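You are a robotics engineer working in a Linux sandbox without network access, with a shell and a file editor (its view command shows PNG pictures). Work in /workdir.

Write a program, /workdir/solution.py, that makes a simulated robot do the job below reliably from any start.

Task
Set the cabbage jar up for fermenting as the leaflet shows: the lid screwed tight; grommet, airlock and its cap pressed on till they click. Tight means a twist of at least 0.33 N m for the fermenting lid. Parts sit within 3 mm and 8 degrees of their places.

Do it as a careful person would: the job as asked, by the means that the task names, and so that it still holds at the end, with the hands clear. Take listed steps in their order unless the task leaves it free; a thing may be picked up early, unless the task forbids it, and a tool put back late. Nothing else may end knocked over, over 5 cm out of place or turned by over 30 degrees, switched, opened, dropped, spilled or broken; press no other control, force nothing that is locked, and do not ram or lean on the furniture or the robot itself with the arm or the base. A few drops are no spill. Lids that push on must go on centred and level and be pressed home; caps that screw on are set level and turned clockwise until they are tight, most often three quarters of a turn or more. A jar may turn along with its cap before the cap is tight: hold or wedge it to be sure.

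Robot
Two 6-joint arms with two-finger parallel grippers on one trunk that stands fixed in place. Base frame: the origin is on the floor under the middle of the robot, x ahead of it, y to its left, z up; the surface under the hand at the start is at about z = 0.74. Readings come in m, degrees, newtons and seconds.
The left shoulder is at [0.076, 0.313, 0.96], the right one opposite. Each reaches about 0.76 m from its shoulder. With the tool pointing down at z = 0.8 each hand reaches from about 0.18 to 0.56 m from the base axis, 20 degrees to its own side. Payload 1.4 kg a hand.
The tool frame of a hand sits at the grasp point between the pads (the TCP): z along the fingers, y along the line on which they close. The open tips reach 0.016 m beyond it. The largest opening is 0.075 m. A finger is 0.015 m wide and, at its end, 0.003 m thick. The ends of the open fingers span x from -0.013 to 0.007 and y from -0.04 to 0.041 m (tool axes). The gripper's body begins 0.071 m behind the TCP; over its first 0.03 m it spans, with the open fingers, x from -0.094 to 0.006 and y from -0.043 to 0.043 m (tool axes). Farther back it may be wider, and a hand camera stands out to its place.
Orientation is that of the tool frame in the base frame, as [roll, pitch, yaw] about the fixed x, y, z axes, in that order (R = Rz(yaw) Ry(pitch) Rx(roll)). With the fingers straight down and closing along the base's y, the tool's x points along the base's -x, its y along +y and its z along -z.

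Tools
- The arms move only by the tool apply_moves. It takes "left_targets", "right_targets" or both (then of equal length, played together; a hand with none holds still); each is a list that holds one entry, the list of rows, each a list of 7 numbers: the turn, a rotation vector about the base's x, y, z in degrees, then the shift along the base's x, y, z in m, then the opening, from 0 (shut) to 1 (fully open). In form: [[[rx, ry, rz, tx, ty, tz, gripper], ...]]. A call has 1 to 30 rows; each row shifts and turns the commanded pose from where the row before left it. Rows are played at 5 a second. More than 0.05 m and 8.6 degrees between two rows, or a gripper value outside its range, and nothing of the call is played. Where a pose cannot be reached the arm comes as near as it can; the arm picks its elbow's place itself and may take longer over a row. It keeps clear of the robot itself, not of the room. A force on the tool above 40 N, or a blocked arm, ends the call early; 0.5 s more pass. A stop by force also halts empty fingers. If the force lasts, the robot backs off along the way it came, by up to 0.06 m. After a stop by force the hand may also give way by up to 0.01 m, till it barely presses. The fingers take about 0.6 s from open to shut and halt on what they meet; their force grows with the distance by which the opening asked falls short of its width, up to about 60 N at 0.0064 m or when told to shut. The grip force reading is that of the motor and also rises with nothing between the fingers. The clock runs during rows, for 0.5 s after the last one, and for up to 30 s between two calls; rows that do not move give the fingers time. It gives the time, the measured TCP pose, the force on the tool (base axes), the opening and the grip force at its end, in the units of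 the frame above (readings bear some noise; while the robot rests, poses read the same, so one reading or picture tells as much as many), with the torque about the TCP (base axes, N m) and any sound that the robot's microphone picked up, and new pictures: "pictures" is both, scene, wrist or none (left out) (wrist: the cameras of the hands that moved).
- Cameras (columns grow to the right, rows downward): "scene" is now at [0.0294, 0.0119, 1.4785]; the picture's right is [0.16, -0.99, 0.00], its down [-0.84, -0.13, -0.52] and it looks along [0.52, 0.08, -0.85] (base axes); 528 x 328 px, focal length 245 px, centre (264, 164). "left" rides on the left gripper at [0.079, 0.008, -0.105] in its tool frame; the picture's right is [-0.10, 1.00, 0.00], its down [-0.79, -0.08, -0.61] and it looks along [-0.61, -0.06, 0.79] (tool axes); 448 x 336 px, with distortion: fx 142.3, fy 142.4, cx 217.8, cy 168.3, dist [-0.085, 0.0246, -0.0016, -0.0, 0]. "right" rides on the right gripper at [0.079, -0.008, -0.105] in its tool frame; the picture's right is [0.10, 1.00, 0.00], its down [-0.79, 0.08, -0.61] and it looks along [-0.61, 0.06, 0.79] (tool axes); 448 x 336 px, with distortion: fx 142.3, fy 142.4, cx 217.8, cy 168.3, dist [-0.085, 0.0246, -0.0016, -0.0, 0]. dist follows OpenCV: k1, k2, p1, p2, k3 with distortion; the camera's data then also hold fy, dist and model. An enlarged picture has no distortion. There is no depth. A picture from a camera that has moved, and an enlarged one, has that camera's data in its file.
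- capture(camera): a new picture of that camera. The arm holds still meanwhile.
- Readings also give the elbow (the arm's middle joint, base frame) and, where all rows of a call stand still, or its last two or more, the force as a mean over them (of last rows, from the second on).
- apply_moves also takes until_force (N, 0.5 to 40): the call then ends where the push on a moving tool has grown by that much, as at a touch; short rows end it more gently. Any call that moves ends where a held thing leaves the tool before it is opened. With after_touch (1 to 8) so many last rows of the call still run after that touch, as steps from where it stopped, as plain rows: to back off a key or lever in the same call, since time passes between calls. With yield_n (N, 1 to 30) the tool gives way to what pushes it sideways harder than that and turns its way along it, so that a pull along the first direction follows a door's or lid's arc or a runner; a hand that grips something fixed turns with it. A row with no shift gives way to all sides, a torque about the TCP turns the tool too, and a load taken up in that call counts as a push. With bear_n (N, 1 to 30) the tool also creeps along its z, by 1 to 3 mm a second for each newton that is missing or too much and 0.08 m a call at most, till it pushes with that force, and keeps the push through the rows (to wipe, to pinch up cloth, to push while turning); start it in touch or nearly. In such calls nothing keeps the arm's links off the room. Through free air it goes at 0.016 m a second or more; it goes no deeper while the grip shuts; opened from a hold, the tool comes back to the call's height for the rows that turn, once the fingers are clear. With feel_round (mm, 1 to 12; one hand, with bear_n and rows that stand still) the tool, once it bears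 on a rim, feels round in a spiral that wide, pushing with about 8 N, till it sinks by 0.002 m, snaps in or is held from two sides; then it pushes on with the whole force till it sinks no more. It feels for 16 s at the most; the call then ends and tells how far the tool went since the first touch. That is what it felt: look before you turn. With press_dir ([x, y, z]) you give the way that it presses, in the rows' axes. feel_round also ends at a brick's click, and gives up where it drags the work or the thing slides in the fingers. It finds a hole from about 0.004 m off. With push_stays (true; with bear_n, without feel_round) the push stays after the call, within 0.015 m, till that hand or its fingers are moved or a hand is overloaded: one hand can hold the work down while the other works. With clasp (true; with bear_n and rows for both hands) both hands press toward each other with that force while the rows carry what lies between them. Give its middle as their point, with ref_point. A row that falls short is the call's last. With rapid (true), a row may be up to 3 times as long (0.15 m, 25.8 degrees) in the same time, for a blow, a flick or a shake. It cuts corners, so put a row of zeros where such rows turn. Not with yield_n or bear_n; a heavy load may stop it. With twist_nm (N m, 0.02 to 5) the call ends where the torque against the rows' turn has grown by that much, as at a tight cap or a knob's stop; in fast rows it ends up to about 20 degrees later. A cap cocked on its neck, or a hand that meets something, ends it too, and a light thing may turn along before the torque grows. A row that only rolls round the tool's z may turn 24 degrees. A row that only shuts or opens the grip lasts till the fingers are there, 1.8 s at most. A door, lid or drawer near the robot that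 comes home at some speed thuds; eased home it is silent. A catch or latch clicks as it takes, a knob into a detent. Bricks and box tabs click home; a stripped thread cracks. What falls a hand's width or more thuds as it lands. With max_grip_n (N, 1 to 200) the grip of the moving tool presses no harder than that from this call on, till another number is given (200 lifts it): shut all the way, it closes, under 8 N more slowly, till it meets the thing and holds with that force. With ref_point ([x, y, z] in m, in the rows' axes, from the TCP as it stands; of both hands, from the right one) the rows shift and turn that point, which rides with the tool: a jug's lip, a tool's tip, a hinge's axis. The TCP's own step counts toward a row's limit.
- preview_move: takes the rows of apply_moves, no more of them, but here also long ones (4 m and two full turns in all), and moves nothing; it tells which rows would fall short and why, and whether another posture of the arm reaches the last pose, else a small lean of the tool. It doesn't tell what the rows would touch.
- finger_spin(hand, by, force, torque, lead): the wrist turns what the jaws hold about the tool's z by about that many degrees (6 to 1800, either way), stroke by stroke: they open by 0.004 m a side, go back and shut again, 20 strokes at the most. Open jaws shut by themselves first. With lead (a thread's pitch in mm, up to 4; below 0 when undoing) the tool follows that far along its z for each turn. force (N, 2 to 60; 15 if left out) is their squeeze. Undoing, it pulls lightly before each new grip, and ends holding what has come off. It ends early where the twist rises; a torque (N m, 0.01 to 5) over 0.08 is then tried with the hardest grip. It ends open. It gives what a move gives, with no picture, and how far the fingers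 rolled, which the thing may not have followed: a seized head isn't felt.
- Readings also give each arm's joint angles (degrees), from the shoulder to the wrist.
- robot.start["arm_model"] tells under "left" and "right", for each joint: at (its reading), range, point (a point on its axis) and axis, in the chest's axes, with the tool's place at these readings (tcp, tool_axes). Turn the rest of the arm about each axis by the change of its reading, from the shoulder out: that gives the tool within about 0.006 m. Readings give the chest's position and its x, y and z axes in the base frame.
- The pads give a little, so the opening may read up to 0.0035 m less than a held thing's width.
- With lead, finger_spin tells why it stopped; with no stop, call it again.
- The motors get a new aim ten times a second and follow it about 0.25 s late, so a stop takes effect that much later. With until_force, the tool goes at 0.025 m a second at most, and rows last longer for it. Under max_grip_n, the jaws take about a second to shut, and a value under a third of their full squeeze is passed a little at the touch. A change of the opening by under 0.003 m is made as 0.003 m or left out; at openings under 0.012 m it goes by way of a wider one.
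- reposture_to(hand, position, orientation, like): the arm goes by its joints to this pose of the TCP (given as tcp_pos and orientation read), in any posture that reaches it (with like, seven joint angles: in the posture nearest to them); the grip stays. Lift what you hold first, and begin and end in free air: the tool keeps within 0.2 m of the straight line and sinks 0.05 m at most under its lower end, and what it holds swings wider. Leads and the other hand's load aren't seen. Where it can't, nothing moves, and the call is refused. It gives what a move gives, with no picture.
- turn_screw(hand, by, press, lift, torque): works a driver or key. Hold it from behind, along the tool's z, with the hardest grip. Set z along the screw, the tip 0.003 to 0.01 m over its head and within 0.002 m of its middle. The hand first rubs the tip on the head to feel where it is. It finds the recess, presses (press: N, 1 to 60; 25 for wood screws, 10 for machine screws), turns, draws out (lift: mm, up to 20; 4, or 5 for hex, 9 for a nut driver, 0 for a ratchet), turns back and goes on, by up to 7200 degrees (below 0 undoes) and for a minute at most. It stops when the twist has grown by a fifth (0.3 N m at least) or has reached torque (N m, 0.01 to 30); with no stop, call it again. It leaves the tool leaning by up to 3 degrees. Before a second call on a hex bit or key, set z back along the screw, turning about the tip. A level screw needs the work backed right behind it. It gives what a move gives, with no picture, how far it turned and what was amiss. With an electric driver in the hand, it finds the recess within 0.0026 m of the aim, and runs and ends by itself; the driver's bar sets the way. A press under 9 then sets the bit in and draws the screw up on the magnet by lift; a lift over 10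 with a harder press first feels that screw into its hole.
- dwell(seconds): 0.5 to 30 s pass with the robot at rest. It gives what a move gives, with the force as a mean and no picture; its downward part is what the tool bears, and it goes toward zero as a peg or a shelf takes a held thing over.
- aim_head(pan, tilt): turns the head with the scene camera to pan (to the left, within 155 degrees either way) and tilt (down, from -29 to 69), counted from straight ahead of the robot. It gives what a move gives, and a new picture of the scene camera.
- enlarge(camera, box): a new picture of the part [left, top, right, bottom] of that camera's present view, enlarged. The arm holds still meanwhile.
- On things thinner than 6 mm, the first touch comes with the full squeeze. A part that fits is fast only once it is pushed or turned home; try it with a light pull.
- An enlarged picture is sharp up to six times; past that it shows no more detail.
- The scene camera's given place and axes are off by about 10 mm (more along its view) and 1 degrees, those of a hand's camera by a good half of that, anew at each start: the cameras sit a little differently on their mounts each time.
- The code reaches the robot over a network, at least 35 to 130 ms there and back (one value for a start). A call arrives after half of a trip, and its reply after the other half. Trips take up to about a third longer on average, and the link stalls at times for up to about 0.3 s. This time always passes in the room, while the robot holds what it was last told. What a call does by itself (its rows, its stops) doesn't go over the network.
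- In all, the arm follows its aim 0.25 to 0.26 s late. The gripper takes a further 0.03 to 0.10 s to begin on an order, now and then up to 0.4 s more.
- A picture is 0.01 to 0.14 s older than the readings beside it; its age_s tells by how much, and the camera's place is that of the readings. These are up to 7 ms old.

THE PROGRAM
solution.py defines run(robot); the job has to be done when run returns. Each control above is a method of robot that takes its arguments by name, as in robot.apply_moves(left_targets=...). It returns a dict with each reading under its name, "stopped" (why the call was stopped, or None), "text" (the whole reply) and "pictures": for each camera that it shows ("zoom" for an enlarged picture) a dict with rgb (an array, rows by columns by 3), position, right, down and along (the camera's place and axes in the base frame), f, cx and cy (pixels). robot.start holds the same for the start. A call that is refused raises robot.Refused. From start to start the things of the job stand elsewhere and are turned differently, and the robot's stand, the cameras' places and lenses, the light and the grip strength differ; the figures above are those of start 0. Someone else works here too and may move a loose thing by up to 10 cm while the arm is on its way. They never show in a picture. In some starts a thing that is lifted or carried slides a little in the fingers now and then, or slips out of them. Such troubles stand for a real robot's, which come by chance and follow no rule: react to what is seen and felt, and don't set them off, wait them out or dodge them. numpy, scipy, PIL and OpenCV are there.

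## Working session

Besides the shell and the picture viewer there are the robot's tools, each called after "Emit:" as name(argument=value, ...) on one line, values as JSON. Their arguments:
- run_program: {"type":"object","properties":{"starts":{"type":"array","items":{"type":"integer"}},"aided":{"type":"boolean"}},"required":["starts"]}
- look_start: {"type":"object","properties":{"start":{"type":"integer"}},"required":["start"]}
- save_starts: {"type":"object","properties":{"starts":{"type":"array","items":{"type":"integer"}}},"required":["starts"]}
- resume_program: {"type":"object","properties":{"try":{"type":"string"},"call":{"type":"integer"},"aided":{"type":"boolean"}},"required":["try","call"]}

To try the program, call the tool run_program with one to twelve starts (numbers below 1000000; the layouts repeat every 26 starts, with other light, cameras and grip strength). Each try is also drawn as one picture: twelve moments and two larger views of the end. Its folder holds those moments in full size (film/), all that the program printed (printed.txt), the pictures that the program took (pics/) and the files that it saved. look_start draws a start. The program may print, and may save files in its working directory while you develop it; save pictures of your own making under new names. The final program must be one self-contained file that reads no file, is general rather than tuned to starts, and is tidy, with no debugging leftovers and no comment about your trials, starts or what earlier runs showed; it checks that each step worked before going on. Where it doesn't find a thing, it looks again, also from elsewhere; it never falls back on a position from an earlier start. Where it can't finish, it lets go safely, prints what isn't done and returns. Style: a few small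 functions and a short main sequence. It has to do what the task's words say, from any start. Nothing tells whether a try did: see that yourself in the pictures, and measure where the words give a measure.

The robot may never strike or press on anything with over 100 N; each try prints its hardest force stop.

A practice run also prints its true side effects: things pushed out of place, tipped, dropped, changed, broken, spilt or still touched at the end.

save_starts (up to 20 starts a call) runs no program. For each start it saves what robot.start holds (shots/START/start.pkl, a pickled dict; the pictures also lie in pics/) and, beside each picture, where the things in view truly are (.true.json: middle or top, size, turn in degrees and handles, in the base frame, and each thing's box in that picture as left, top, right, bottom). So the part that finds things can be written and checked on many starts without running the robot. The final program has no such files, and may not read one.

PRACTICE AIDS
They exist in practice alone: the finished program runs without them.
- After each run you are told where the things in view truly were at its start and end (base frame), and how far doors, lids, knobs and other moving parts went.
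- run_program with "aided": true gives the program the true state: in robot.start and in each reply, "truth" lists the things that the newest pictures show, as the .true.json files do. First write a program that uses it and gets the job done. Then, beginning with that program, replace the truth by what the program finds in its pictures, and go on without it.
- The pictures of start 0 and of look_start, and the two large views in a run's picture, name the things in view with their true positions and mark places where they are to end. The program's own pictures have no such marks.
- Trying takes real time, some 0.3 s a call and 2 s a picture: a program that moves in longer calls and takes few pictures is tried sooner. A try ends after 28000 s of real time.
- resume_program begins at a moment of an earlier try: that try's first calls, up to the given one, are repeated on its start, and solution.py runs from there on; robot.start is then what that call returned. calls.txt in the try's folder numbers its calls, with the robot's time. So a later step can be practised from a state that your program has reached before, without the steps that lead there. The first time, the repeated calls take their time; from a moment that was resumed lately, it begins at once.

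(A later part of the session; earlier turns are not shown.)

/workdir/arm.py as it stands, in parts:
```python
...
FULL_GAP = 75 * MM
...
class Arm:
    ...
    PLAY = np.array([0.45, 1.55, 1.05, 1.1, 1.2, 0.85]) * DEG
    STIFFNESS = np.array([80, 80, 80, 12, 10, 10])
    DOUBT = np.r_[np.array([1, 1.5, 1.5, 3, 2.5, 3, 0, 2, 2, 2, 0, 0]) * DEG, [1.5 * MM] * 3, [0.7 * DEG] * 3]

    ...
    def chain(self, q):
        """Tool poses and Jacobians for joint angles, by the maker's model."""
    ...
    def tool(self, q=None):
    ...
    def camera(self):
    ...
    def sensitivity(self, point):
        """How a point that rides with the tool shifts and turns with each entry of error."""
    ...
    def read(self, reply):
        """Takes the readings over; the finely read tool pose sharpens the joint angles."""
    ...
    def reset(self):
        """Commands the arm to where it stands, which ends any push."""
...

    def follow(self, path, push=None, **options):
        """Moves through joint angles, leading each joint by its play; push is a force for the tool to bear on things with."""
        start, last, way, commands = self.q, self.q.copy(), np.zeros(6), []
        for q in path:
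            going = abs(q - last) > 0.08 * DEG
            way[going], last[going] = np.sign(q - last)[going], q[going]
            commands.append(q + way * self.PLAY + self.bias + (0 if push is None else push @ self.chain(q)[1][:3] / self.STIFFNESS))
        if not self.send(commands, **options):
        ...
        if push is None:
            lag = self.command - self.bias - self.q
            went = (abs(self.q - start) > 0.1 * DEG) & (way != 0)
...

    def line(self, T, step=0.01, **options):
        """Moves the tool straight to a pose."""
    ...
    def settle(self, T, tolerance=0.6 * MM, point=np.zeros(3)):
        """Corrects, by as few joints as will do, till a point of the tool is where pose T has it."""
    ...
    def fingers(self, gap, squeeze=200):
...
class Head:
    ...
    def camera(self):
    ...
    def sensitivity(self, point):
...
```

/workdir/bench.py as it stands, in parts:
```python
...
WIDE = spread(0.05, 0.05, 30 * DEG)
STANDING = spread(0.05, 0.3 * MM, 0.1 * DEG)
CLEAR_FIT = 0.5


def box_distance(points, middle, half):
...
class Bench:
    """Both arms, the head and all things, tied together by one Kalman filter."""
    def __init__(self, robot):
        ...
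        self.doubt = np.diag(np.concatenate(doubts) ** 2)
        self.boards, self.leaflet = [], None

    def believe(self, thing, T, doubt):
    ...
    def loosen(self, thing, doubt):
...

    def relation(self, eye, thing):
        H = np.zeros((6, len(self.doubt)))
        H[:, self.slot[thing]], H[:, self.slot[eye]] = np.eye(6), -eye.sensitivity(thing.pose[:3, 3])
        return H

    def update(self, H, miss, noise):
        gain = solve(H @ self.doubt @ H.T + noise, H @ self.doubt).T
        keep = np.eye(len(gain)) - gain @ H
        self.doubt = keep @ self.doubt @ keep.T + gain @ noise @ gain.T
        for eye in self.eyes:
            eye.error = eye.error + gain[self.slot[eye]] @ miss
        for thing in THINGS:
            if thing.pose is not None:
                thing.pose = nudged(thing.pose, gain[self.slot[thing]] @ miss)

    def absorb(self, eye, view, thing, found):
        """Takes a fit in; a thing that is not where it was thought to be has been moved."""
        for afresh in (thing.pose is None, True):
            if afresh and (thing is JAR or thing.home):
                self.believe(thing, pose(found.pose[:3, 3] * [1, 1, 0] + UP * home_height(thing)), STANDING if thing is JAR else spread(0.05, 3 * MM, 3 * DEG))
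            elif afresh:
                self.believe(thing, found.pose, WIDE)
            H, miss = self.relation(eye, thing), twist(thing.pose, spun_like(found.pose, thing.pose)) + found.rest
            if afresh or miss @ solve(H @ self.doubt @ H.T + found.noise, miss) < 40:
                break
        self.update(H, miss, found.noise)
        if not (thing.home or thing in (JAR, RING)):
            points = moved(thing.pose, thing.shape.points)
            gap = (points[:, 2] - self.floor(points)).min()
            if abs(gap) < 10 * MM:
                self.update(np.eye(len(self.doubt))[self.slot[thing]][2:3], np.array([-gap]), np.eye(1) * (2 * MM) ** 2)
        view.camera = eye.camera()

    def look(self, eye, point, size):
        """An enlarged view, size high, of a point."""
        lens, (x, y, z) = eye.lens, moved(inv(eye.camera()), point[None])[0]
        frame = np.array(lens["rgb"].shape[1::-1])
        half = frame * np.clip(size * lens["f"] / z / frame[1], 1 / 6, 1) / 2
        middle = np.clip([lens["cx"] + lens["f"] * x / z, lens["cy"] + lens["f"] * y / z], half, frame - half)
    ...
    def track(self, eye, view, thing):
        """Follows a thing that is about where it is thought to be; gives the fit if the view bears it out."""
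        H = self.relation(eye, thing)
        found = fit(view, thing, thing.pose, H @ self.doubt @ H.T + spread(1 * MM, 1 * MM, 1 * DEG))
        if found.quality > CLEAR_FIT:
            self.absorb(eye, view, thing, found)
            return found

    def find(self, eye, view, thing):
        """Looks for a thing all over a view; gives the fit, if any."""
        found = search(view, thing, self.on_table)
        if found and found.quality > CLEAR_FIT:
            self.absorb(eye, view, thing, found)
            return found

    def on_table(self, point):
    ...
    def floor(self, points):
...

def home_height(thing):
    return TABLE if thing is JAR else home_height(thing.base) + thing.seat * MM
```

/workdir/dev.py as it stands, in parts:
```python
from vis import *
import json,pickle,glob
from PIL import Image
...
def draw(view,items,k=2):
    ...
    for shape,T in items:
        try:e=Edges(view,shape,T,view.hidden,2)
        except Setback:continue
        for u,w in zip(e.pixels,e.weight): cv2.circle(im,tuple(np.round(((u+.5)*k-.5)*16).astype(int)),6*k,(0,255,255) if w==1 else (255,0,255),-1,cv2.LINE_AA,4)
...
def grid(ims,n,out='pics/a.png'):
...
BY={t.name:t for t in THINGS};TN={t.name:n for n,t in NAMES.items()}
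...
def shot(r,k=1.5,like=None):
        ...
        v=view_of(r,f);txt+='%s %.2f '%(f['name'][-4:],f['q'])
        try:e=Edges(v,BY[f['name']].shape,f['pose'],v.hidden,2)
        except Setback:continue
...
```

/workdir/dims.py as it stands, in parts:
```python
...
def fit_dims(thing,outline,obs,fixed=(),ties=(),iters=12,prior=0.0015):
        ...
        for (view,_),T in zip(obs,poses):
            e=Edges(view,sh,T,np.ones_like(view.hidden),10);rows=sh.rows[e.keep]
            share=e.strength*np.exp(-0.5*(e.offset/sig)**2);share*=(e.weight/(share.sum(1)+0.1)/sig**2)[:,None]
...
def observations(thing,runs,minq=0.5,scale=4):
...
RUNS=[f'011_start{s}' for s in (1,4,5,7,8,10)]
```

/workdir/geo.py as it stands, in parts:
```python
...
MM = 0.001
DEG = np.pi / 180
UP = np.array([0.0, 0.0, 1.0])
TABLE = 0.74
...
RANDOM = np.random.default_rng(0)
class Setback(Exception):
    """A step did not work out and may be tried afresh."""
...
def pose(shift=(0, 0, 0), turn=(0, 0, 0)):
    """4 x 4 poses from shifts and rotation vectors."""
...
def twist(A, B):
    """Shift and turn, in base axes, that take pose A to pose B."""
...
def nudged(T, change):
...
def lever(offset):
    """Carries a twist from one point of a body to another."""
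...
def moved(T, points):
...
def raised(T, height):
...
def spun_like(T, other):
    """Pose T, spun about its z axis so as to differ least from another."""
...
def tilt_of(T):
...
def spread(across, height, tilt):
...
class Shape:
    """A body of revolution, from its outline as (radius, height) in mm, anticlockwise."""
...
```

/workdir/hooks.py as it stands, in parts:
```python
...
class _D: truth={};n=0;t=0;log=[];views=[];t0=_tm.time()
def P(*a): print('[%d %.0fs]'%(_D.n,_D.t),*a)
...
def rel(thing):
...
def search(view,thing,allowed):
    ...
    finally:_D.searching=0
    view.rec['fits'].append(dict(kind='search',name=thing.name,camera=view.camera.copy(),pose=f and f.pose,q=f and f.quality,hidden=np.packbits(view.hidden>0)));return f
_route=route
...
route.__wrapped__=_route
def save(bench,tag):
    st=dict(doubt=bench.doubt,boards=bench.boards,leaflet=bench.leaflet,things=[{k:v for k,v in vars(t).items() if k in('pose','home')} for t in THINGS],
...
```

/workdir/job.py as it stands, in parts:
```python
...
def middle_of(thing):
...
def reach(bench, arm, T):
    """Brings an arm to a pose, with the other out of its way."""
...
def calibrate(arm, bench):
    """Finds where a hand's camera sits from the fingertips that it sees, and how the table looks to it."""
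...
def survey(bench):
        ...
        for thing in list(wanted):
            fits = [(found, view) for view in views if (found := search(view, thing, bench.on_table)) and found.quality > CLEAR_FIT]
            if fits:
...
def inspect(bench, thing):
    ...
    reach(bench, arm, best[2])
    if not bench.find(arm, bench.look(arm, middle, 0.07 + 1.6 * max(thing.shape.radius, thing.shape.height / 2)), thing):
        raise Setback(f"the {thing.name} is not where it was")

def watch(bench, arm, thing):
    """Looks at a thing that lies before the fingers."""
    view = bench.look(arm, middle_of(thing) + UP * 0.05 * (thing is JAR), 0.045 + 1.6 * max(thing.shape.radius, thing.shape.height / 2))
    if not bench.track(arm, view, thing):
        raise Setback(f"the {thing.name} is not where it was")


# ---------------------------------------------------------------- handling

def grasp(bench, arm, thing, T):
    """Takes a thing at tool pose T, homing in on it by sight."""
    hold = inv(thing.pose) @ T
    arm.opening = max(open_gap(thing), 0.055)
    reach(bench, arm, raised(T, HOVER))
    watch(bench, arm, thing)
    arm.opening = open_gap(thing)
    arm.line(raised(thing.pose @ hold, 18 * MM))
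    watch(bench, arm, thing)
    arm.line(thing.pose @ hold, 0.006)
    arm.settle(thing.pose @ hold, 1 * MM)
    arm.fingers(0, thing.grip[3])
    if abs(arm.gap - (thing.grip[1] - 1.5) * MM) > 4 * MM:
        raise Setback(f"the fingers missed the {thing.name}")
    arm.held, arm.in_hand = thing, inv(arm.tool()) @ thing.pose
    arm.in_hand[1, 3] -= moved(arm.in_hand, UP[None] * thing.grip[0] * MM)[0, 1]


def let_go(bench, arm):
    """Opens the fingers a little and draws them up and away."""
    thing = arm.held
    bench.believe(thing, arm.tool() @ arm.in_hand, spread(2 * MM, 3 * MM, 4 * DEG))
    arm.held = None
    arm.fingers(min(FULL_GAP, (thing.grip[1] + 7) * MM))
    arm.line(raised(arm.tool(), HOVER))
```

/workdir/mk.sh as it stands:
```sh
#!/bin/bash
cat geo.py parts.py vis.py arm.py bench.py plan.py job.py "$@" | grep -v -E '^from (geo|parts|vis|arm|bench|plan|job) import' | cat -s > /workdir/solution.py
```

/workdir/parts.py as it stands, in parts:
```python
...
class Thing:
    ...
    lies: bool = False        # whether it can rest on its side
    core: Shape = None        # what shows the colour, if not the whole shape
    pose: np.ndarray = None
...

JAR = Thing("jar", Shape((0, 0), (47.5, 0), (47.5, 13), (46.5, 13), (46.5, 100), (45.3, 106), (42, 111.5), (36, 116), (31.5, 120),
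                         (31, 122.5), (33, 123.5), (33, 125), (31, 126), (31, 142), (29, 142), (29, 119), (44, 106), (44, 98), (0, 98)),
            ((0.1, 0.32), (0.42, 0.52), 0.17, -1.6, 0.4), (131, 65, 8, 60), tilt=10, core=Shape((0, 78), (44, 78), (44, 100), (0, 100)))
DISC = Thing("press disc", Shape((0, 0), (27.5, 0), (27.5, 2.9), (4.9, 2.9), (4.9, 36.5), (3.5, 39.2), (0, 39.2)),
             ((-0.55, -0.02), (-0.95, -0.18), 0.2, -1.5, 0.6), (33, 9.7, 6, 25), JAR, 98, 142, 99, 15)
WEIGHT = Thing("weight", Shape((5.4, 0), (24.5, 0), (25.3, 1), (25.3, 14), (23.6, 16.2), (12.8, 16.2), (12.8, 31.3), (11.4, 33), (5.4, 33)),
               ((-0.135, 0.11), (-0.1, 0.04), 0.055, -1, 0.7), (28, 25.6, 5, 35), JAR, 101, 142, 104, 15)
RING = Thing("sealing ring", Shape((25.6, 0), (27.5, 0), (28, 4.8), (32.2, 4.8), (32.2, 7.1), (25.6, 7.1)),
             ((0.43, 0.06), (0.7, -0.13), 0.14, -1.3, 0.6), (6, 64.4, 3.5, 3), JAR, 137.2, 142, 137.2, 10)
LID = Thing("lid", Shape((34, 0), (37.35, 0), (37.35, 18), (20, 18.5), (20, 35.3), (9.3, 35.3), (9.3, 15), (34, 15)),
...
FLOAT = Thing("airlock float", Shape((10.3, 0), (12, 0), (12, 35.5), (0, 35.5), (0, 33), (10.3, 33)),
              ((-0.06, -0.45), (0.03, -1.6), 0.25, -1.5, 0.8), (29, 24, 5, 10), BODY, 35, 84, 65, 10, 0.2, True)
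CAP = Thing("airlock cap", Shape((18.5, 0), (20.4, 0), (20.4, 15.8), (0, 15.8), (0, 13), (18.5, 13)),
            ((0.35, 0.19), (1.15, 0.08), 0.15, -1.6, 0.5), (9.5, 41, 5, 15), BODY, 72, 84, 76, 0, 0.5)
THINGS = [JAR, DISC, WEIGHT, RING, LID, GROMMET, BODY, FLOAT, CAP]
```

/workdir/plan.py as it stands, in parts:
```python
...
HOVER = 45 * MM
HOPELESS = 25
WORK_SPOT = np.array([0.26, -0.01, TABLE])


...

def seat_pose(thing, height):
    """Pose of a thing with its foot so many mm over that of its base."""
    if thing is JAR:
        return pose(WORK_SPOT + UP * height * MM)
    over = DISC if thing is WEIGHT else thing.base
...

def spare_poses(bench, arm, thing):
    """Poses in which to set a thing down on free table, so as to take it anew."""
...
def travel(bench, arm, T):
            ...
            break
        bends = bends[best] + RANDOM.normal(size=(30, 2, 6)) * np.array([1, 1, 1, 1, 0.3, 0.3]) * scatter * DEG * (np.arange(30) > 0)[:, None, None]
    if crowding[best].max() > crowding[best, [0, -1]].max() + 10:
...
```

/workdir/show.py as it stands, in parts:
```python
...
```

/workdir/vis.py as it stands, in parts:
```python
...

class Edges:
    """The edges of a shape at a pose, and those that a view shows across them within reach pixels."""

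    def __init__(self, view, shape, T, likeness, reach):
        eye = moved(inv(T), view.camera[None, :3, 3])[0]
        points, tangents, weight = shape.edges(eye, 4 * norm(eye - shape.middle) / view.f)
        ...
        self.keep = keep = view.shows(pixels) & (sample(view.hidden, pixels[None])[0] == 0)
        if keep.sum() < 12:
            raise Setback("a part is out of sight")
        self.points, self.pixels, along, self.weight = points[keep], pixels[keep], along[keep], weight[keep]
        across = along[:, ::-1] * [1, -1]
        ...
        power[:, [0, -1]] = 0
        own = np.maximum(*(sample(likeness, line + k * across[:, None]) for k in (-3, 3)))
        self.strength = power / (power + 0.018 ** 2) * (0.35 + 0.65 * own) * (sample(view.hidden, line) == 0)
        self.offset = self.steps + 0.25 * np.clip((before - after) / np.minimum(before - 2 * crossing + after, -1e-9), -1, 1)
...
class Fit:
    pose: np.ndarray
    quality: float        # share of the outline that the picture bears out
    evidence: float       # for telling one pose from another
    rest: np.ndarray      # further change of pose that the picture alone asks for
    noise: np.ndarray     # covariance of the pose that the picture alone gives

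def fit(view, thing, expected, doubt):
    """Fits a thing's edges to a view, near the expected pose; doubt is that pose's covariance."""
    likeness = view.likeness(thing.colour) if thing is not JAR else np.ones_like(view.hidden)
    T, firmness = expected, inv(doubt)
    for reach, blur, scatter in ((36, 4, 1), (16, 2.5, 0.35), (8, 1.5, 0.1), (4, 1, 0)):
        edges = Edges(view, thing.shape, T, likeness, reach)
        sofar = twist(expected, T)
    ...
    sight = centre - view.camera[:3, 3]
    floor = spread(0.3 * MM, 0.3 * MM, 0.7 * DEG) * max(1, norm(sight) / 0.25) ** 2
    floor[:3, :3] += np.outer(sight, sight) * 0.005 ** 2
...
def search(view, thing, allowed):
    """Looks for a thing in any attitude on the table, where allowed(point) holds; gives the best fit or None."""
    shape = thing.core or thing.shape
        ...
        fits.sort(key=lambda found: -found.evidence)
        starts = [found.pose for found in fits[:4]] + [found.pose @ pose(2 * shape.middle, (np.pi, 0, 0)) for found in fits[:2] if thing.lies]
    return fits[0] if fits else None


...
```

View /workdir/pics/a.png

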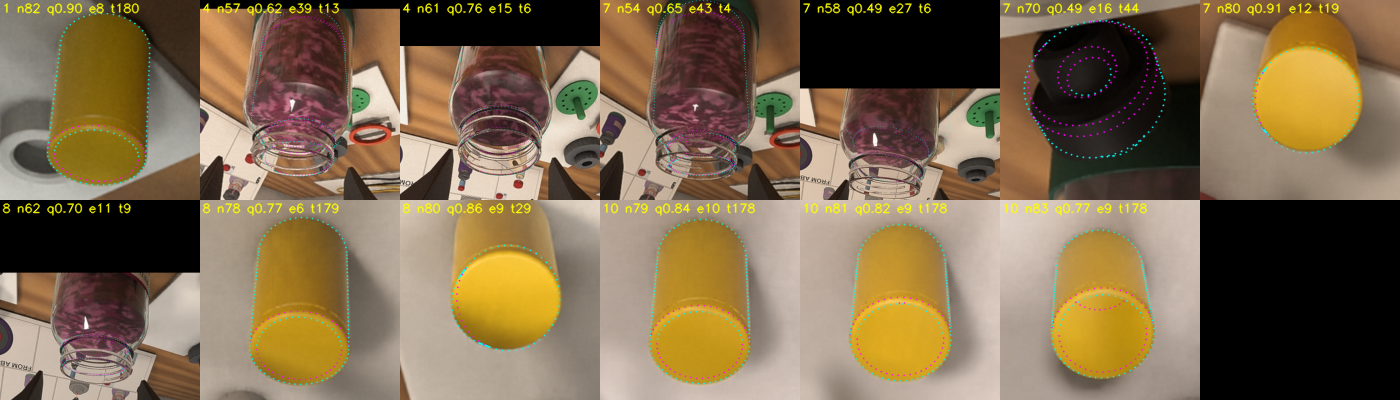

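```bash
cd /workdir && python - <<'E'
s=open('vis.py').read()
s=s.replace("def __init__(self, view, shape, T, likeness, reach):\n        eye =","def __init__(self, view, thing, T, reach):\n        shape, eye = thing.shape,")
s=s.replace('''        own = np.maximum(*(sample(likeness, line + k * across[:, None]) for k in (-3, 3)))
        self.strength = power / (power + 0.018 ** 2) *''','''        own = 1 if thing is JAR else np.maximum(*(sample(view.likeness(thing.colour), line + k * across[:, None]) for k in (-3, 3)))
        self.strength = power / (power + thing.contrast ** 2) *''')
s=s.replace("    likeness = view.likeness(thing.colour) if thing is not JAR else np.ones_like(view.hidden)\n","")
s=s.replace("Edges(view, thing.shape, T, likeness, reach)","Edges(view, thing, T, reach)")
s=s.replace("for found in fits[:2] if thing.lies]","for found in fits[:2] if tilt_of(found.pose) > 70 * DEG]")
open('vis.py','w').write(s)
s=open('parts.py').read()
s=s.replace("    core: Shape = None ","    contrast: float = 0.018   # least slope of brightness or colour that counts as one of its edges\n    core: Shape = None ")
s=s.replace("JAR, 98, 142, 99, 15)","JAR, 98, 142, 99, 15, contrast=0.028)").replace("JAR, 137.2, 142, 137.2, 10)","JAR, 137.2, 142, 137.2, 10, contrast=0.03)")
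s=s.replace("True,\n             Shape(","True,\n             core=Shape(").replace("10, 0.2, True)","10, 0.2, True, 0.06)").replace("BODY, 72, 84, 76, 0, 0.5)","BODY, 72, 84, 76, 0, 0.5, contrast=0.03)")
s=s.replace("JAR, 101, 142, 104, 15)","JAR, 101, 142, 104, 15, contrast=0.014)")
open('parts.py','w').write(s)
s=open('dev.py').read()
s=s.replace("Edges(view,shape,T,view.hidden,2)","Edges(view,dataclasses.replace(WEIGHT,shape=shape),T,2)").replace("Edges(v,BY[f['name']].shape,f['pose'],v.hidden,2)","Edges(v,BY[f['name']],f['pose'],2)").replace("import json,","import dataclasses,json,")
open('dev.py','w').write(s)
s=open('dims.py').read()
s=s.replace("e=Edges(view,sh,T,np.ones_like(view.hidden),10)","thing.shape=sh;e=Edges(view,thing,T,10)")
open('dims.py','w').write(s)
E
cat > t11.py <<'E'
from dims import *
obs=observations(JAR,RUNS,.7,3);print(len(obs))
sh,poses=fit_dims(JAR,JAR.shape.outline/MM,obs,[1,3,27,29,8,6],[],iters=9,prior=.0007)
ims=[]
for k in (0,7,15,22,30,41):
    v=obs[k][0];T=poses[k];im=draw(v,[(sh,T)],4);u=(v.pixels(moved(T,UP[None]*.126))[0]*4).astype(int);h=int(.052*v.scale(T[:3,3]+UP*.13)*4)
    im=np.pad(im,((900,900),(900,900),(0,0)))[u[1]+900-h*3//4:u[1]+900+h*3//4,u[0]+900-h:u[0]+900+h];ims.append(cv2.resize(im,(480,360),interpolation=cv2.INTER_AREA))
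grid(ims,3)
E
python t11.py;  OMP_NUM_THREADS=1 python t13.py >/dev/null 2>&1 --help & sleep 0; kill %1 2>/dev/null; true
```

```text
62
jar [(0.0, 0.0), (46.5, -0.0), (47.1, 14.8), (46.5, 13.7), (46.5, 98.6), (44.1, 105.4), (39.7, 113.8), (36.2, 116.2), (30.3, 120.0), (29.5, 121.8), (33.1, 123.8), (33.6, 125.7), (32.9, 125.2), (30.5, 142.0), (30.4, 142.0), (30.1, 119.9), (44.6, 107.7), (46.8, 96.6), (0.0, 98.0)]
   n [   0  298  502 3193  461  333  711  125   30  103 1501 2010 2136 3704 3704 1415  265 1403    0] q [0.67 0.75 0.77 0.85]
```

View /workdir/pics/a.png

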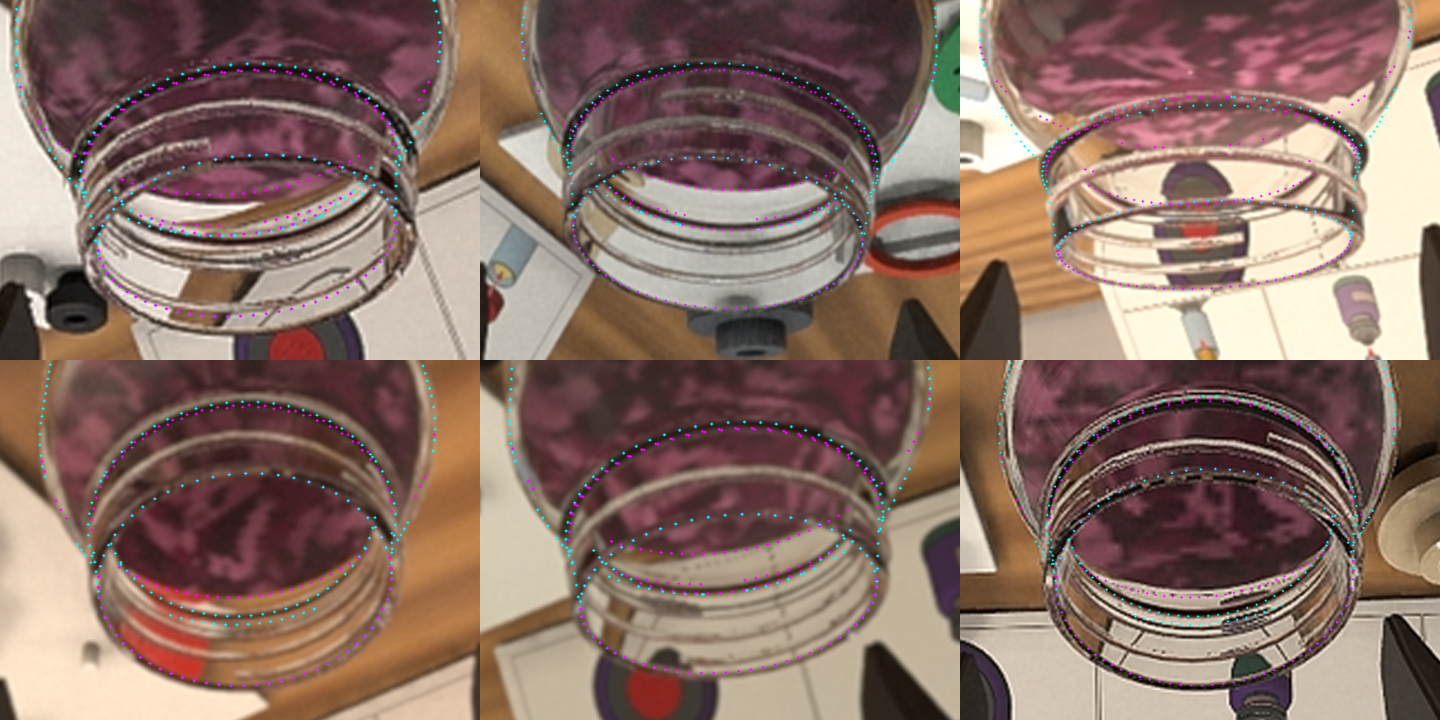

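```bash
cd /workdir && pkill -f t13.py; python - <<'E'
s=open('parts.py').read()
s=s.replace("(31, 122.5), (33, 123.5), (33, 125), (31, 126), (31, 142), (29, 142), (29, 119), (44, 106), (44, 98), (0, 98))","(31.3, 122.5), (33.3, 123.6), (33.3, 125.4), (31.3, 126), (31.3, 142), (29.3, 142), (29.3, 119), (44.5, 105), (44.5, 97.5), (0, 97.5))")
s=s.replace("(0, 0), (47.5, 0), (47.5, 13), (46.5, 13), (46.5, 100), (45.3, 106), (42, 111.5), (36, 116), (31.5, 120),","(0, 0), (46.8, 0), (46.5, 99), (44.6, 105.5), (41, 112), (36, 116.2), (31.5, 120),")
s+='''MARKS = {DISC: [JAR], WEIGHT: [JAR, DISC], RING: [JAR], LID: [JAR, RING], GROMMET: [LID], BODY: [LID, GROMMET], FLOAT: [BODY], CAP: [BODY]}
'''
open('parts.py','w').write(s)

s=open('vis.py').read()
s=s.replace("floor = spread(0.3 * MM, 0.3 * MM, 0.7 * DEG) * max(1, norm(sight) / 0.25) ** 2","floor = spread(0.3 * MM, 0.3 * MM, 0.7 * DEG) * (max(1, norm(sight) / 0.25) * (3 if thing is JAR else 1)) ** 2")
open('vis.py','w').write(s)

s=open('bench.py').read()
a=s.index("    def relation(");b=s.index("    def look(")
s=s[:a]+'''    def relation(self, eye, thing):
        """How a thing's pose, as an eye sees it, changes with the filter's state; what is home moves with the jar."""
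        H, owner = np.zeros((6, len(self.doubt))), JAR if thing.home else thing
        H[:, self.slot[owner]], H[:, self.slot[eye]] = lever(thing.pose[:3, 3] - owner.pose[:3, 3]), -eye.sensitivity(thing.pose[:3, 3])
        return H

    def update(self, H, miss, noise):
        gain = solve(H @ self.doubt @ H.T + noise, H @ self.doubt).T
        keep = np.eye(len(gain)) - gain @ H
        self.doubt = keep @ self.doubt @ keep.T + gain @ noise @ gain.T
        for eye in self.eyes:
            eye.error = eye.error + gain[self.slot[eye]] @ miss
        for thing in THINGS:
            if thing.home and thing is not JAR:
                thing.pose = seat_pose(thing, thing.seat)
            elif thing.pose is not None:
                thing.pose = nudged(thing.pose, gain[self.slot[thing]] @ miss)

    def absorb(self, eye, view, thing, found):
        """Takes a fit in; a thing that is not where it was thought to be has been moved."""
        for afresh in (thing.pose is None, True):
            if afresh and (thing is JAR or thing.home):
                self.believe(JAR, pose(np.r_[found.pose[:2, 3], TABLE]), STANDING)
                self.update(np.zeros((1, len(self.doubt))), np.zeros(1), np.eye(1))
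            elif afresh:
                self.believe(thing, found.pose, WIDE)
            H, miss = self.relation(eye, thing), twist(thing.pose, spun_like(found.pose, thing.pose)) + found.rest
            if afresh or miss @ solve(H @ self.doubt @ H.T + found.noise, miss) < 40:
                break
        self.update(H, miss, found.noise)
        if not (thing.home or thing in (JAR, RING)):
            points = moved(thing.pose, thing.shape.points)
            gap = (points[:, 2] - self.floor(points)).min()
            if abs(gap) < 10 * MM:
                self.update(np.eye(len(self.doubt))[self.slot[thing]][2:3], np.array([-gap]), np.eye(1) * (2 * MM) ** 2)
        view.camera = eye.camera()

'''+s[b:]
a=s.index("def home_height")
s=s[:a]+'''def seat_pose(thing, height):
    """Pose of a thing with its foot so many mm over that of its base."""
    return pose(WORK_SPOT + UP * height * MM) if thing is JAR else thing.base.pose @ pose(UP * height * MM)
'''
s=s.replace("CLEAR_FIT = 0.5\n","CLEAR_FIT = 0.5\nWORK_SPOT = np.array([0.26, -0.01, TABLE])\n")
s=s.replace('''        found = fit(view, thing, thing.pose, H @ self.doubt @ H.T + spread(1 * MM, 1 * MM, 1 * DEG))
        if found.quality > CLEAR_FIT:
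            self.absorb(eye, view, thing, found)
            return found

    def find(self, eye, view, thing):
        """Looks for a thing all over a view; gives the fit, if any."""
        found = search(view, thing, self.on_table)
        if found and found.quality > CLEAR_FIT:
''','''        found = fit(view, thing, thing.pose, H @ self.doubt @ H.T + spread(1 * MM, 1 * MM, 1 * DEG))
        if found.quality > CLEAR_FIT:
            self.absorb(eye, view, thing, found)
            return found

    def find(self, eye, view, thing):
        """Looks for a loose thing where it is thought to be and all over a view; gives the best fit, if any."""
        H = self.relation(eye, thing)
        fits = [fit(view, thing, thing.pose, H @ self.doubt @ H.T + spread(1 * MM, 1 * MM, 1 * DEG)), *search(view, thing, self.on_table)]
        found = max(fits, key=lambda found: found.evidence * (1.1 if found is fits[0] else 1))
        if found.quality > CLEAR_FIT:
''')
open('bench.py','w').write(s)

s=open('vis.py').read()
s=s.replace("    return fits[0] if fits else None\n","    return fits[:1]\n").replace("gives the best fit or None.","gives the best fit, if any, in a list.")
s=s.replace('''        if keep.sum() < 12:
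            raise Setback("a part is out of sight")
''','''        if keep.sum() < 12:
            raise OutOfSight
''')
s=s.replace('''class Edges:''','''class OutOfSight(Exception):
    pass


class Edges:''')
s=s.replace('''        edges = Edges(view, thing, T, reach)
''','''        try:
            edges = Edges(view, thing, T, reach)
        except OutOfSight:
            return Fit(expected)
''')
s=s.replace("    quality: float   ","    quality: float = 0   ").replace("    evidence: float  ","    evidence: float = 0  ").replace("    rest: np.ndarray ","    rest: np.ndarray = None").replace("    noise: np.ndarray","    noise: np.ndarray = None")
open('vis.py','w').write(s)

s=open('plan.py').read()
a=s.index("def seat_pose");b=s.index("def spare_poses")
s=s[:a]+s[b:]
s=s.replace("WORK_SPOT = np.array([0.26, -0.01, TABLE])\n","")
s=s.replace("bends = bends[best] + RANDOM.normal(size=(30, 2, 6)) * np.array([1, 1, 1, 1, 0.3, 0.3]) * scatter * DEG * (np.arange(30) > 0)[:, None, None]",
 "bends = bends[best] + RANDOM.normal(size=(30, 2, 3)) @ SWERVES * scatter * DEG * (np.arange(30) > 0)[:, None, None]")
s=s.replace("HOPELESS = 25\n","HOPELESS = 25\nSWERVES = np.array([(1, 0, 0, 0, 0, 0), (0, 1, 0, -1, 0, 0), (0, 0, 1, -1, 0, 0)])\n")
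open('plan.py','w').write(s)

s=open('arm.py').read()
s=s.replace('''    def follow(self, path, push=None, **options):
        """Moves through joint angles, leading each joint by its play; push is a force for the tool to bear on things with."""
        start, last, way, commands = self.q, self.q.copy(), np.zeros(6), []
''','''    def follow(self, path, push=None, **options):
        """Moves through joint angles, leading each joint by its play; push is a force for the tool to bear on things with."""
        start, last, way, commands = self.q, self.q.copy(), np.zeros(6), []
        force = UP * (self.held.weight if self.held else 0) + (0 if push is None else push)
''').replace("self.bias + (0 if push is None else push @ self.chain(q)[1][:3] / self.STIFFNESS))","self.bias + force @ self.chain(q)[1][:3] / self.STIFFNESS)")
s=s.replace("lag = self.command - self.bias - self.q","lag = self.command - self.bias - self.q - force @ self.chain(self.q)[1][:3] / self.STIFFNESS")
s=s.replace("STIFFNESS = np.array([80, 80, 80, 12, 10, 10])","STIFFNESS = np.array([80, 90, 90, 20, 10, 10])")
open('arm.py','w').write(s)
s=open('parts.py').read()
s=s.replace("    core: Shape = None ","    weight: float = 0         # in N\n    core: Shape = None ").replace("tilt=10, core=","tilt=10, weight=9, core=").replace("contrast=0.014)","contrast=0.014, weight=0.8)")
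open('parts.py','w').write(s)

s=open('job.py').read()
s=s.replace("if (found := search(view, thing, bench.on_table)) and found.quality > CLEAR_FIT]","for found in search(view, thing, bench.on_table) if found.quality > CLEAR_FIT]")
s=s.replace("bench.look(arm, middle, 0.07 + 1.6 * max(thing.shape.radius, thing.shape.height / 2))","bench.look(arm, middle, 0.11 + 0.6 * thing.shape.height)")
a=s.index("def watch(");
s=s[:a]+'''def watch(bench, arm, thing):
    """Looks at a thing that lies before the fingers."""
    before = thing.pose
    view = bench.look(arm, middle_of(thing) + UP * 0.04 * (thing is JAR), 0.1 + 0.5 * thing.shape.height)
    if not bench.find(arm, view, thing) or norm(thing.pose[:3, 2] - before[:3, 2]) > 0.3 or norm(twist(before, thing.pose)[:3]) > 0.025:
        raise Setback(f"the {thing.name} is not where it was")


def sight(bench, arm, marks=()):
    """Looks at how a thing sits in the fingers, and at the marks below it."""
    thing, T = arm.held, arm.tool() @ arm.in_hand
    view = bench.look(arm, T[:3, 3] - UP * 0.015 if marks else moved(T, thing.shape.middle[None])[0], 0.14)
    A = lever(T[:3, 3] - arm.tool()[:3, 3])
    found = fit(view, thing, T, A @ spread(2 * MM, 2 * MM, 5 * DEG) @ A.T)
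    if found.quality < CLEAR_FIT or abs(arm.gap - arm.grip_gap) > 3 * MM:
        raise Setback(f"the {thing.name} has slipped")
    arm.in_hand = inv(arm.tool()) @ found.pose
    view.hide(view.silhouette(thing.shape, found.pose))
    return [mark for mark in marks if bench.track(arm, view, mark)]


# ---------------------------------------------------------------- handling

def grasp(bench, arm, thing, T):
    """Takes a thing at tool pose T, homing in on it by sight."""
    def aim():
        return spun_like(thing.pose, start) @ inv(start) @ T

    start, arm.opening = thing.pose, max(open_gap(thing), 0.055)
    reach(bench, arm, raised(T, HOVER))
    watch(bench, arm, thing)
    arm.opening = open_gap(thing)
    arm.line(raised(aim(), 18 * MM))
    watch(bench, arm, thing)
    arm.line(aim(), 0.006)
    arm.settle(aim(), 1 * MM)
    arm.fingers(0, thing.grip[3])
    if abs(arm.gap - (thing.grip[1] - 1.5) * MM) > 4 * MM:
        raise Setback(f"the fingers missed the {thing.name}")
    arm.held, arm.in_hand, arm.grip_gap = thing, inv(arm.tool()) @ thing.pose, arm.gap
    arm.in_hand[1, 3] -= moved(arm.in_hand, UP[None] * thing.grip[0] * MM)[0, 1]


def let_go(bench, arm):
    """Opens the fingers a little and draws them up and away."""
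    thing, T = arm.held, arm.tool() @ arm.in_hand
    if thing is JAR:
        bench.believe(JAR, pose(np.r_[T[:2, 3], TABLE]), spread(5 * MM, 0.3 * MM, 0.1 * DEG))
    else:
        bench.believe(thing, T, spread(3 * MM, 3 * MM, 4 * DEG))
    arm.held = None
    arm.reset()
    arm.fingers(min(FULL_GAP, (thing.grip[1] + 7) * MM))
    arm.line(raised(arm.tool(), HOVER))


def holding_at(arm, where):
    """The tool pose that has the held thing at a pose, spun as it is now."""
    return spun_like(where, arm.tool() @ arm.in_hand) @ inv(arm.in_hand)


def carry(bench, arm, where, rise):
    """Lifts the held thing and carries it to rise above a pose."""
    arm.line(raised(arm.tool(), HOVER))
    if arm.held is not JAR:
        sight(bench, arm)
    cost, T = rate(bench, arm, arm.held, where, inv(arm.in_hand)[None], arm.gap + 6 * MM, rise)
    if cost.min() > HOPELESS:
        raise Setback(f"the {arm.held.name} sits badly in the fingers")
    travel(bench, arm, raised(T[cost.argmin(), 0], rise))


def set_down(bench, arm, where):
    carry(bench, arm, where, 30 * MM)
    arm.line(holding_at(arm, where), 0.006)
    arm.line(holding_at(arm, raised(where, -3 * MM)), push=-UP * (arm.held.weight + 2), rest=2)
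    let_go(bench, arm)


def line_up(bench, arm):
    """Brings the held thing, by sight, to just over its seat."""
    thing = arm.held
    carry(bench, arm, seat_pose(thing, thing.release), (thing.entry - thing.release + 30) * MM)
    bench.loosen(JAR, spread(1.5 * MM, 0, 0))
    for height in (12, 4, 4):
        if not sight(bench, arm, MARKS[thing]) and height == 12:
            raise Setback("the jar is not where it was")
        T = holding_at(arm, seat_pose(thing, thing.entry + height))
        if twist(arm.tool(), T)[2] < -3 * MM:
            arm.line(T, 0.006)
        arm.settle(T, 0.5 * MM if height < 10 else 2 * MM, arm.in_hand[:3, 3])


def height_of(arm):
    """How many mm the foot of the held thing is over that of its base."""
    return (inv(arm.held.base.pose) @ arm.tool() @ arm.in_hand)[2, 3] / MM
'''
open('job.py','w').write(s)
s=open('hooks.py').read()
s=s.replace("view.rec['fits'].append(dict(kind='search',name=thing.name,camera=view.camera.copy(),pose=f and f.pose,q=f and f.quality,hidden=np.packbits(view.hidden>0)));return f","view.rec['fits']+=[dict(kind='search',name=thing.name,camera=view.camera.copy(),pose=g.pose,q=g.quality,hidden=np.packbits(view.hidden>0)) for g in f];return f")
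s=s.replace("def save(",'''_sight=sight
def sight(bench,arm,marks=()):
    h0=arm.in_hand;r=_sight(bench,arm,marks);th=arm.held;d=twist(h0,spun_like(arm.in_hand,h0));T=arm.tool()@arm.in_hand
    P('sight',th.name,'q %.2f'%_D.views[-1]['fits'][0]['q'],'moved',d[:3]*1000,'%.1f deg'%(norm(d[3:])/DEG),'tilt %.1f'%(tilt_of(T)/DEG),*(['off',(inv(th.base.pose)@T)[:3,3]*1000,'mid',(middle_of(dataclasses.replace(th,pose=T))-JAR.pose[:3,3])[:2]*1000,rel(th)] if marks else []));return r
import dataclasses
def save(''')
open('hooks.py','w').write(s)
s=open('dev.py').read().replace("except Setback","except OutOfSight");open('dev.py','w').write(s)
E
cat > exp/e8.py <<'E'
def peek(b,arm,th):
    v=b.look(arm,middle_of(th),0.14);P(rel(th))
    f=fit(v,th,th.pose,spread(3*MM,3*MM,4*DEG));P('peek',th.name,'q %.2f'%f.quality,(inv(th.base.pose)@f.pose)[:3,3]*1000,'tilt %.1f'%(tilt_of(f.pose)/DEG))
@guarded
def run(robot):
    b=Bench(robot);P('missing',[t.name for t in survey(b)])
    for a in b.arms:calibrate(a,b)
    inspect(b,JAR);arm,T,_=route(b,JAR);grasp(b,arm,JAR,T);set_down(b,arm,seat_pose(JAR,0));watch(b,arm,JAR);JAR.home=True;save(b,'jar')
    for th in (DISC,WEIGHT):
        inspect(b,th);arm,T,sp=route(b,th);grasp(b,arm,th,T);line_up(b,arm)
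        arm.line(holding_at(arm,seat_pose(th,th.release-3)),0.004,push=-UP*2,rest=2);P('height %.1f'%height_of(arm));sight(b,arm,[JAR])
        let_go(b,arm);peek(b,arm,th);th.home=True;th.pose=seat_pose(th,th.seat);save(b,th.name[-4:])
E
./mk.sh hooks.py exp/e8.py && python -c "import solution"
```

```text
(no output)
```

Emit:
run_program(starts=[0], aided=true)

```text
start 0: the program ran to its end; ended at 0 s after 0 calls; force stops 0; side effects: none; picture: runs/012_start0/film.png
truly, at the start (base frame, m): cabbage jar middle [0.425, 0.108, 0.811], turned 18.0 degrees; press disc middle [0.42, 0.219, 0.768], turned 166.0 degrees; stoneware weight middle [0.543, 0.213, 0.764], turned -166.0 degrees; sealing ring middle [0.447, 0.31, 0.76], turned -90.0 degrees; airlock float middle [0.504, 0.02, 0.758], turned 168.0 degrees; fermenting lid middle [0.552, 0.31, 0.766], turned -90.0 degrees; rubber grommet middle [0.56, -0.066, 0.759], turned -40.0 degrees; airlock body middle [0.401, -0.137, 0.765], turned -102.0 degrees; airlock cap middle [0.445, -0.037, 0.756], turned 62.0 degrees; red hose plug middle [0.438, -0.441, 0.756], turned 5.0 degrees; green hose plug middle [0.438, -0.401, 0.756], turned -15.0 degrees; red hose plug middle [0.438, -0.479, 0.756], turned -19.0 degrees; green hose plug middle [0.438, -0.363, 0.756], turned 10.0 degrees; black hose plug middle [0.438, 0.583, 0.756], turned -37.0 degrees; black hose plug middle [0.438, 0.621, 0.756], turned 36.0 degrees; long hose board middle [0.552, -0.46, 0.744], turned -90.0 degrees
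truly, at the end (base frame, m): cabbage jar middle [0.425, 0.108, 0.811], turned 18.0 degrees; press disc middle [0.42, 0.219, 0.768], turned 166.0 degrees; stoneware weight middle [0.543, 0.213, 0.764], turned -166.0 degrees; sealing ring middle [0.447, 0.31, 0.76], turned -90.0 degrees; airlock float middle [0.504, 0.02, 0.758], turned 168.0 degrees; fermenting lid middle [0.552, 0.31, 0.766], turned -90.0 degrees; rubber grommet middle [0.56, -0.066, 0.759], turned -40.0 degrees; airlock body middle [0.401, -0.137, 0.765], turned -102.0 degrees; airlock cap middle [0.445, -0.037, 0.756], turned 62.0 degrees; red hose plug middle [0.438, -0.441, 0.756], turned 5.0 degrees; green hose plug middle [0.438, -0.401, 0.756], turned -15.0 degrees; red hose plug middle [0.438, -0.479, 0.756], turned -19.0 degrees; green hose plug middle [0.438, -0.363, 0.756], turned 10.0 degrees; black hose plug middle [0.438, 0.583, 0.756], turned -37.0 degrees; black hose plug middle [0.438, 0.621, 0.756], turned 36.0 degrees; long hose board middle [0.552, -0.46, 0.744], turned -90.0 degrees
 (0.05, 0, 0.15), (0.05, LEAFLET_SIZE[1] / 2, 0.15))
                                 ~~~~^^^^^^^^^^^^^^^^^^^^^^^^^^^^^^^^^^^^^^^^^^^^^^^^^^
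  File "solution.py", line 27, in pose
    shift, turn = np.broadcast_arrays(np.array(shift, float), np.array(turn, float))
                  ~~~~~~~~~~~~~~~~~~~^^^^^^^^^^^^^^^^^^^^^^^^^^^^^^^^^^^^^^^^^^^^^^^
    shape = _broadcast_shape(*args)
    b = np.broadcast(*args[:32])
ValueError: shape mismatch: objects cannot be broadcast to a single shape.  Mismatch is between arg 0 with shape (2,) and arg 1 with shape (3,).

[0 0s] real 0 s, 0 views
```

```bash
cd /workdir && sed -i 's/        self.boards, self.leaflet = \[\], None/        self.map_fittings()/' bench.py && ./mk.sh hooks.py exp/e8.py
```

```text
(no output)
```

Emit:
run_program(starts=[0], aided=true)

```text
start 0: the program ran to its end; ended at 88 s after 61 calls; force stops 0; side effects: kraut disc is still touched; picture: runs/013_start0/film.png
truly, at the start (base frame, m): cabbage jar middle [0.425, 0.108, 0.811], turned 18.0 degrees; press disc middle [0.42, 0.219, 0.768], turned 166.0 degrees; stoneware weight middle [0.543, 0.213, 0.764], turned -166.0 degrees; sealing ring middle [0.447, 0.31, 0.76], turned -90.0 degrees; airlock float middle [0.504, 0.02, 0.758], turned 168.0 degrees; fermenting lid middle [0.552, 0.31, 0.766], turned -90.0 degrees; rubber grommet middle [0.56, -0.066, 0.759], turned -40.0 degrees; airlock body middle [0.401, -0.137, 0.765], turned -102.0 degrees; airlock cap middle [0.445, -0.037, 0.756], turned 62.0 degrees; red hose plug middle [0.438, -0.441, 0.756], turned 5.0 degrees; green hose plug middle [0.438, -0.401, 0.756], turned -15.0 degrees; red hose plug middle [0.438, -0.479, 0.756], turned -19.0 degrees; green hose plug middle [0.438, -0.363, 0.756], turned 10.0 degrees; black hose plug middle [0.438, 0.583, 0.756], turned -37.0 degrees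; black hose plug middle [0.438, 0.621, 0.756], turned 36.0 degrees; long hose board middle [0.552, -0.46, 0.744], turned -90.0 degrees
truly, at the end (base frame, m): cabbage jar middle [0.253, -0.022, 0.811], turned -11.0 degrees; press disc middle [0.252, -0.019, 0.86], turned 119.0 degrees; stoneware weight middle [0.543, 0.213, 0.764], turned -166.0 degrees; sealing ring middle [0.447, 0.31, 0.76], turned -90.0 degrees; airlock float middle [0.504, 0.02, 0.758], turned 168.0 degrees; fermenting lid middle [0.552, 0.31, 0.766], turned -90.0 degrees; rubber grommet middle [0.56, -0.066, 0.759], turned -40.0 degrees; airlock body middle [0.401, -0.137, 0.765], turned -102.0 degrees; airlock cap middle [0.445, -0.037, 0.756], turned 62.0 degrees; red hose plug middle [0.438, -0.441, 0.756], turned 5.0 degrees; green hose plug middle [0.438, -0.401, 0.756], turned -15.0 degrees; red hose plug middle [0.438, -0.479, 0.756], turned -19.0 degrees; green hose plug middle [0.438, -0.363, 0.756], turned 10.0 degrees; airlock board middle [0.502, -0.07, 0.753], turned -90.0 degrees; long hose board middle [0.552, -0.46, 0.744], turned -90.0 degrees; red hose middle [0.576, -0.461, 0.752]
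[7 7s] missing []
[17 32s]   see left jar q 0.81 step 3.8 err [ 0.6 10.2  0.0] tilt 0.0/0
[17 32s] route jar left tilt 8 q [26.5 35.2 81.0 56.0 87.7 -3.1] spare None 0.7s
[19 34s]   see left jar q 0.81 step 2.4 err [ 3.0 10.7  0.0] tilt 0.0/0
[21 36s]   see left jar q 0.82 step 1.8 err [4.6 9.9 0.0] tilt 0.0/0
[32 53s]   see left jar q 0.81 step 0.7 err [ 9.0 11.1  0.1] tilt 0.0/0
[32 53s] SAVED jar
[34 57s]   see left press disc q 0.83 step 6.5 err [1.9 6.6 0.8] tilt 1.6/0
[34 57s] route press disc left tilt 16 q [ 11.2  30.2 111.1  25.6  86.4  -5.0] spare None 0.6s
[36 60s]   see left press disc q 0.79 step 1.1 err [2.4 5.7 0.5] tilt 1.6/0
[38 62s]   see left press disc q 0.85 step 1.4 err [3.4 6.4 0.3] tilt 1.8/0
[43 69s] sight press disc q 0.91 moved [-2.4 -0.2  0.5] 0.5 deg tilt 1.0
[45 73s]   see left jar q 0.81 step 0.5 err [10.4  8.4  0.0] tilt 0.0/0
[45 73s] sight press disc q 0.88 moved [ 0.1  0.1 -0.2] 0.5 deg tilt 0.4 off [ -0.5   1.3 169.5] mid [-0.6  1.1] TRUE press disc rel [0.0 2.0] foot 167 tilt 1 yaw 119 jar [253.0 -22.0 811.0] yaw -11
[47 75s]   see left jar q 0.83 step 0.5 err [10.7  8.8  0.0] tilt 0.0/0
[47 75s] sight press disc q 0.89 moved [ 0.1 -0.0 -0.2] 0.3 deg tilt 0.1 off [ -0.1   0.0 155.5] mid [-0.0 -0.0] TRUE press disc rel [ 0.0 -1.0] foot 153 tilt 1 yaw 119 jar [253.0 -22.0 811.0] yaw -11
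[55 81s]   see left jar q 0.83 step 0.3 err [10.8  8.6  0.0] tilt 0.0/0
[55 81s] sight press disc q 0.90 moved [0.0 0.1 0.0] 0.4 deg tilt 0.4 off [ -0.6  -0.1 146.8] mid [-0.6  0.1] TRUE press disc rel [0.0 0.0] foot 144 tilt 1 yaw 119 jar [253.0 -22.0 811.0] yaw -11
[60 88s] height 102.2
Traceback (most recent call last):
  File "solution.py", line 1028, in run
    try:f(Spy(robot))
        ~^^^^^^^^^^^^
  File "solution.py", line 1043, in run
    arm.line(holding_at(arm,seat_pose(th,th.release-3)),0.004,push=-UP*2,rest=2);P('height %.1f'%height_of(arm));sight(b,arm,[JAR])
                                                                                                                 ~~~~~^^^^^^^^^^^^^
  File "solution.py", line 1010, in sight
    h0=arm.in_hand;r=_sight(bench,arm,marks);th=arm.held;d=twist(h0,spun_like(arm.in_hand,h0));T=arm.tool()@arm.in_hand
                     ~~~~~~^^^^^^^^^^^^^^^^^
  File "solution.py", line 885, in sight
    raise Setback(f"the {thing.name} has slipped")
<run_path>.Setback: the press disc has slipped

[61 88s] real 105 s, 19 views
```

```bash
cd /workdir && python show.py 3 1 013_start0:43-61
```

```text
5
```

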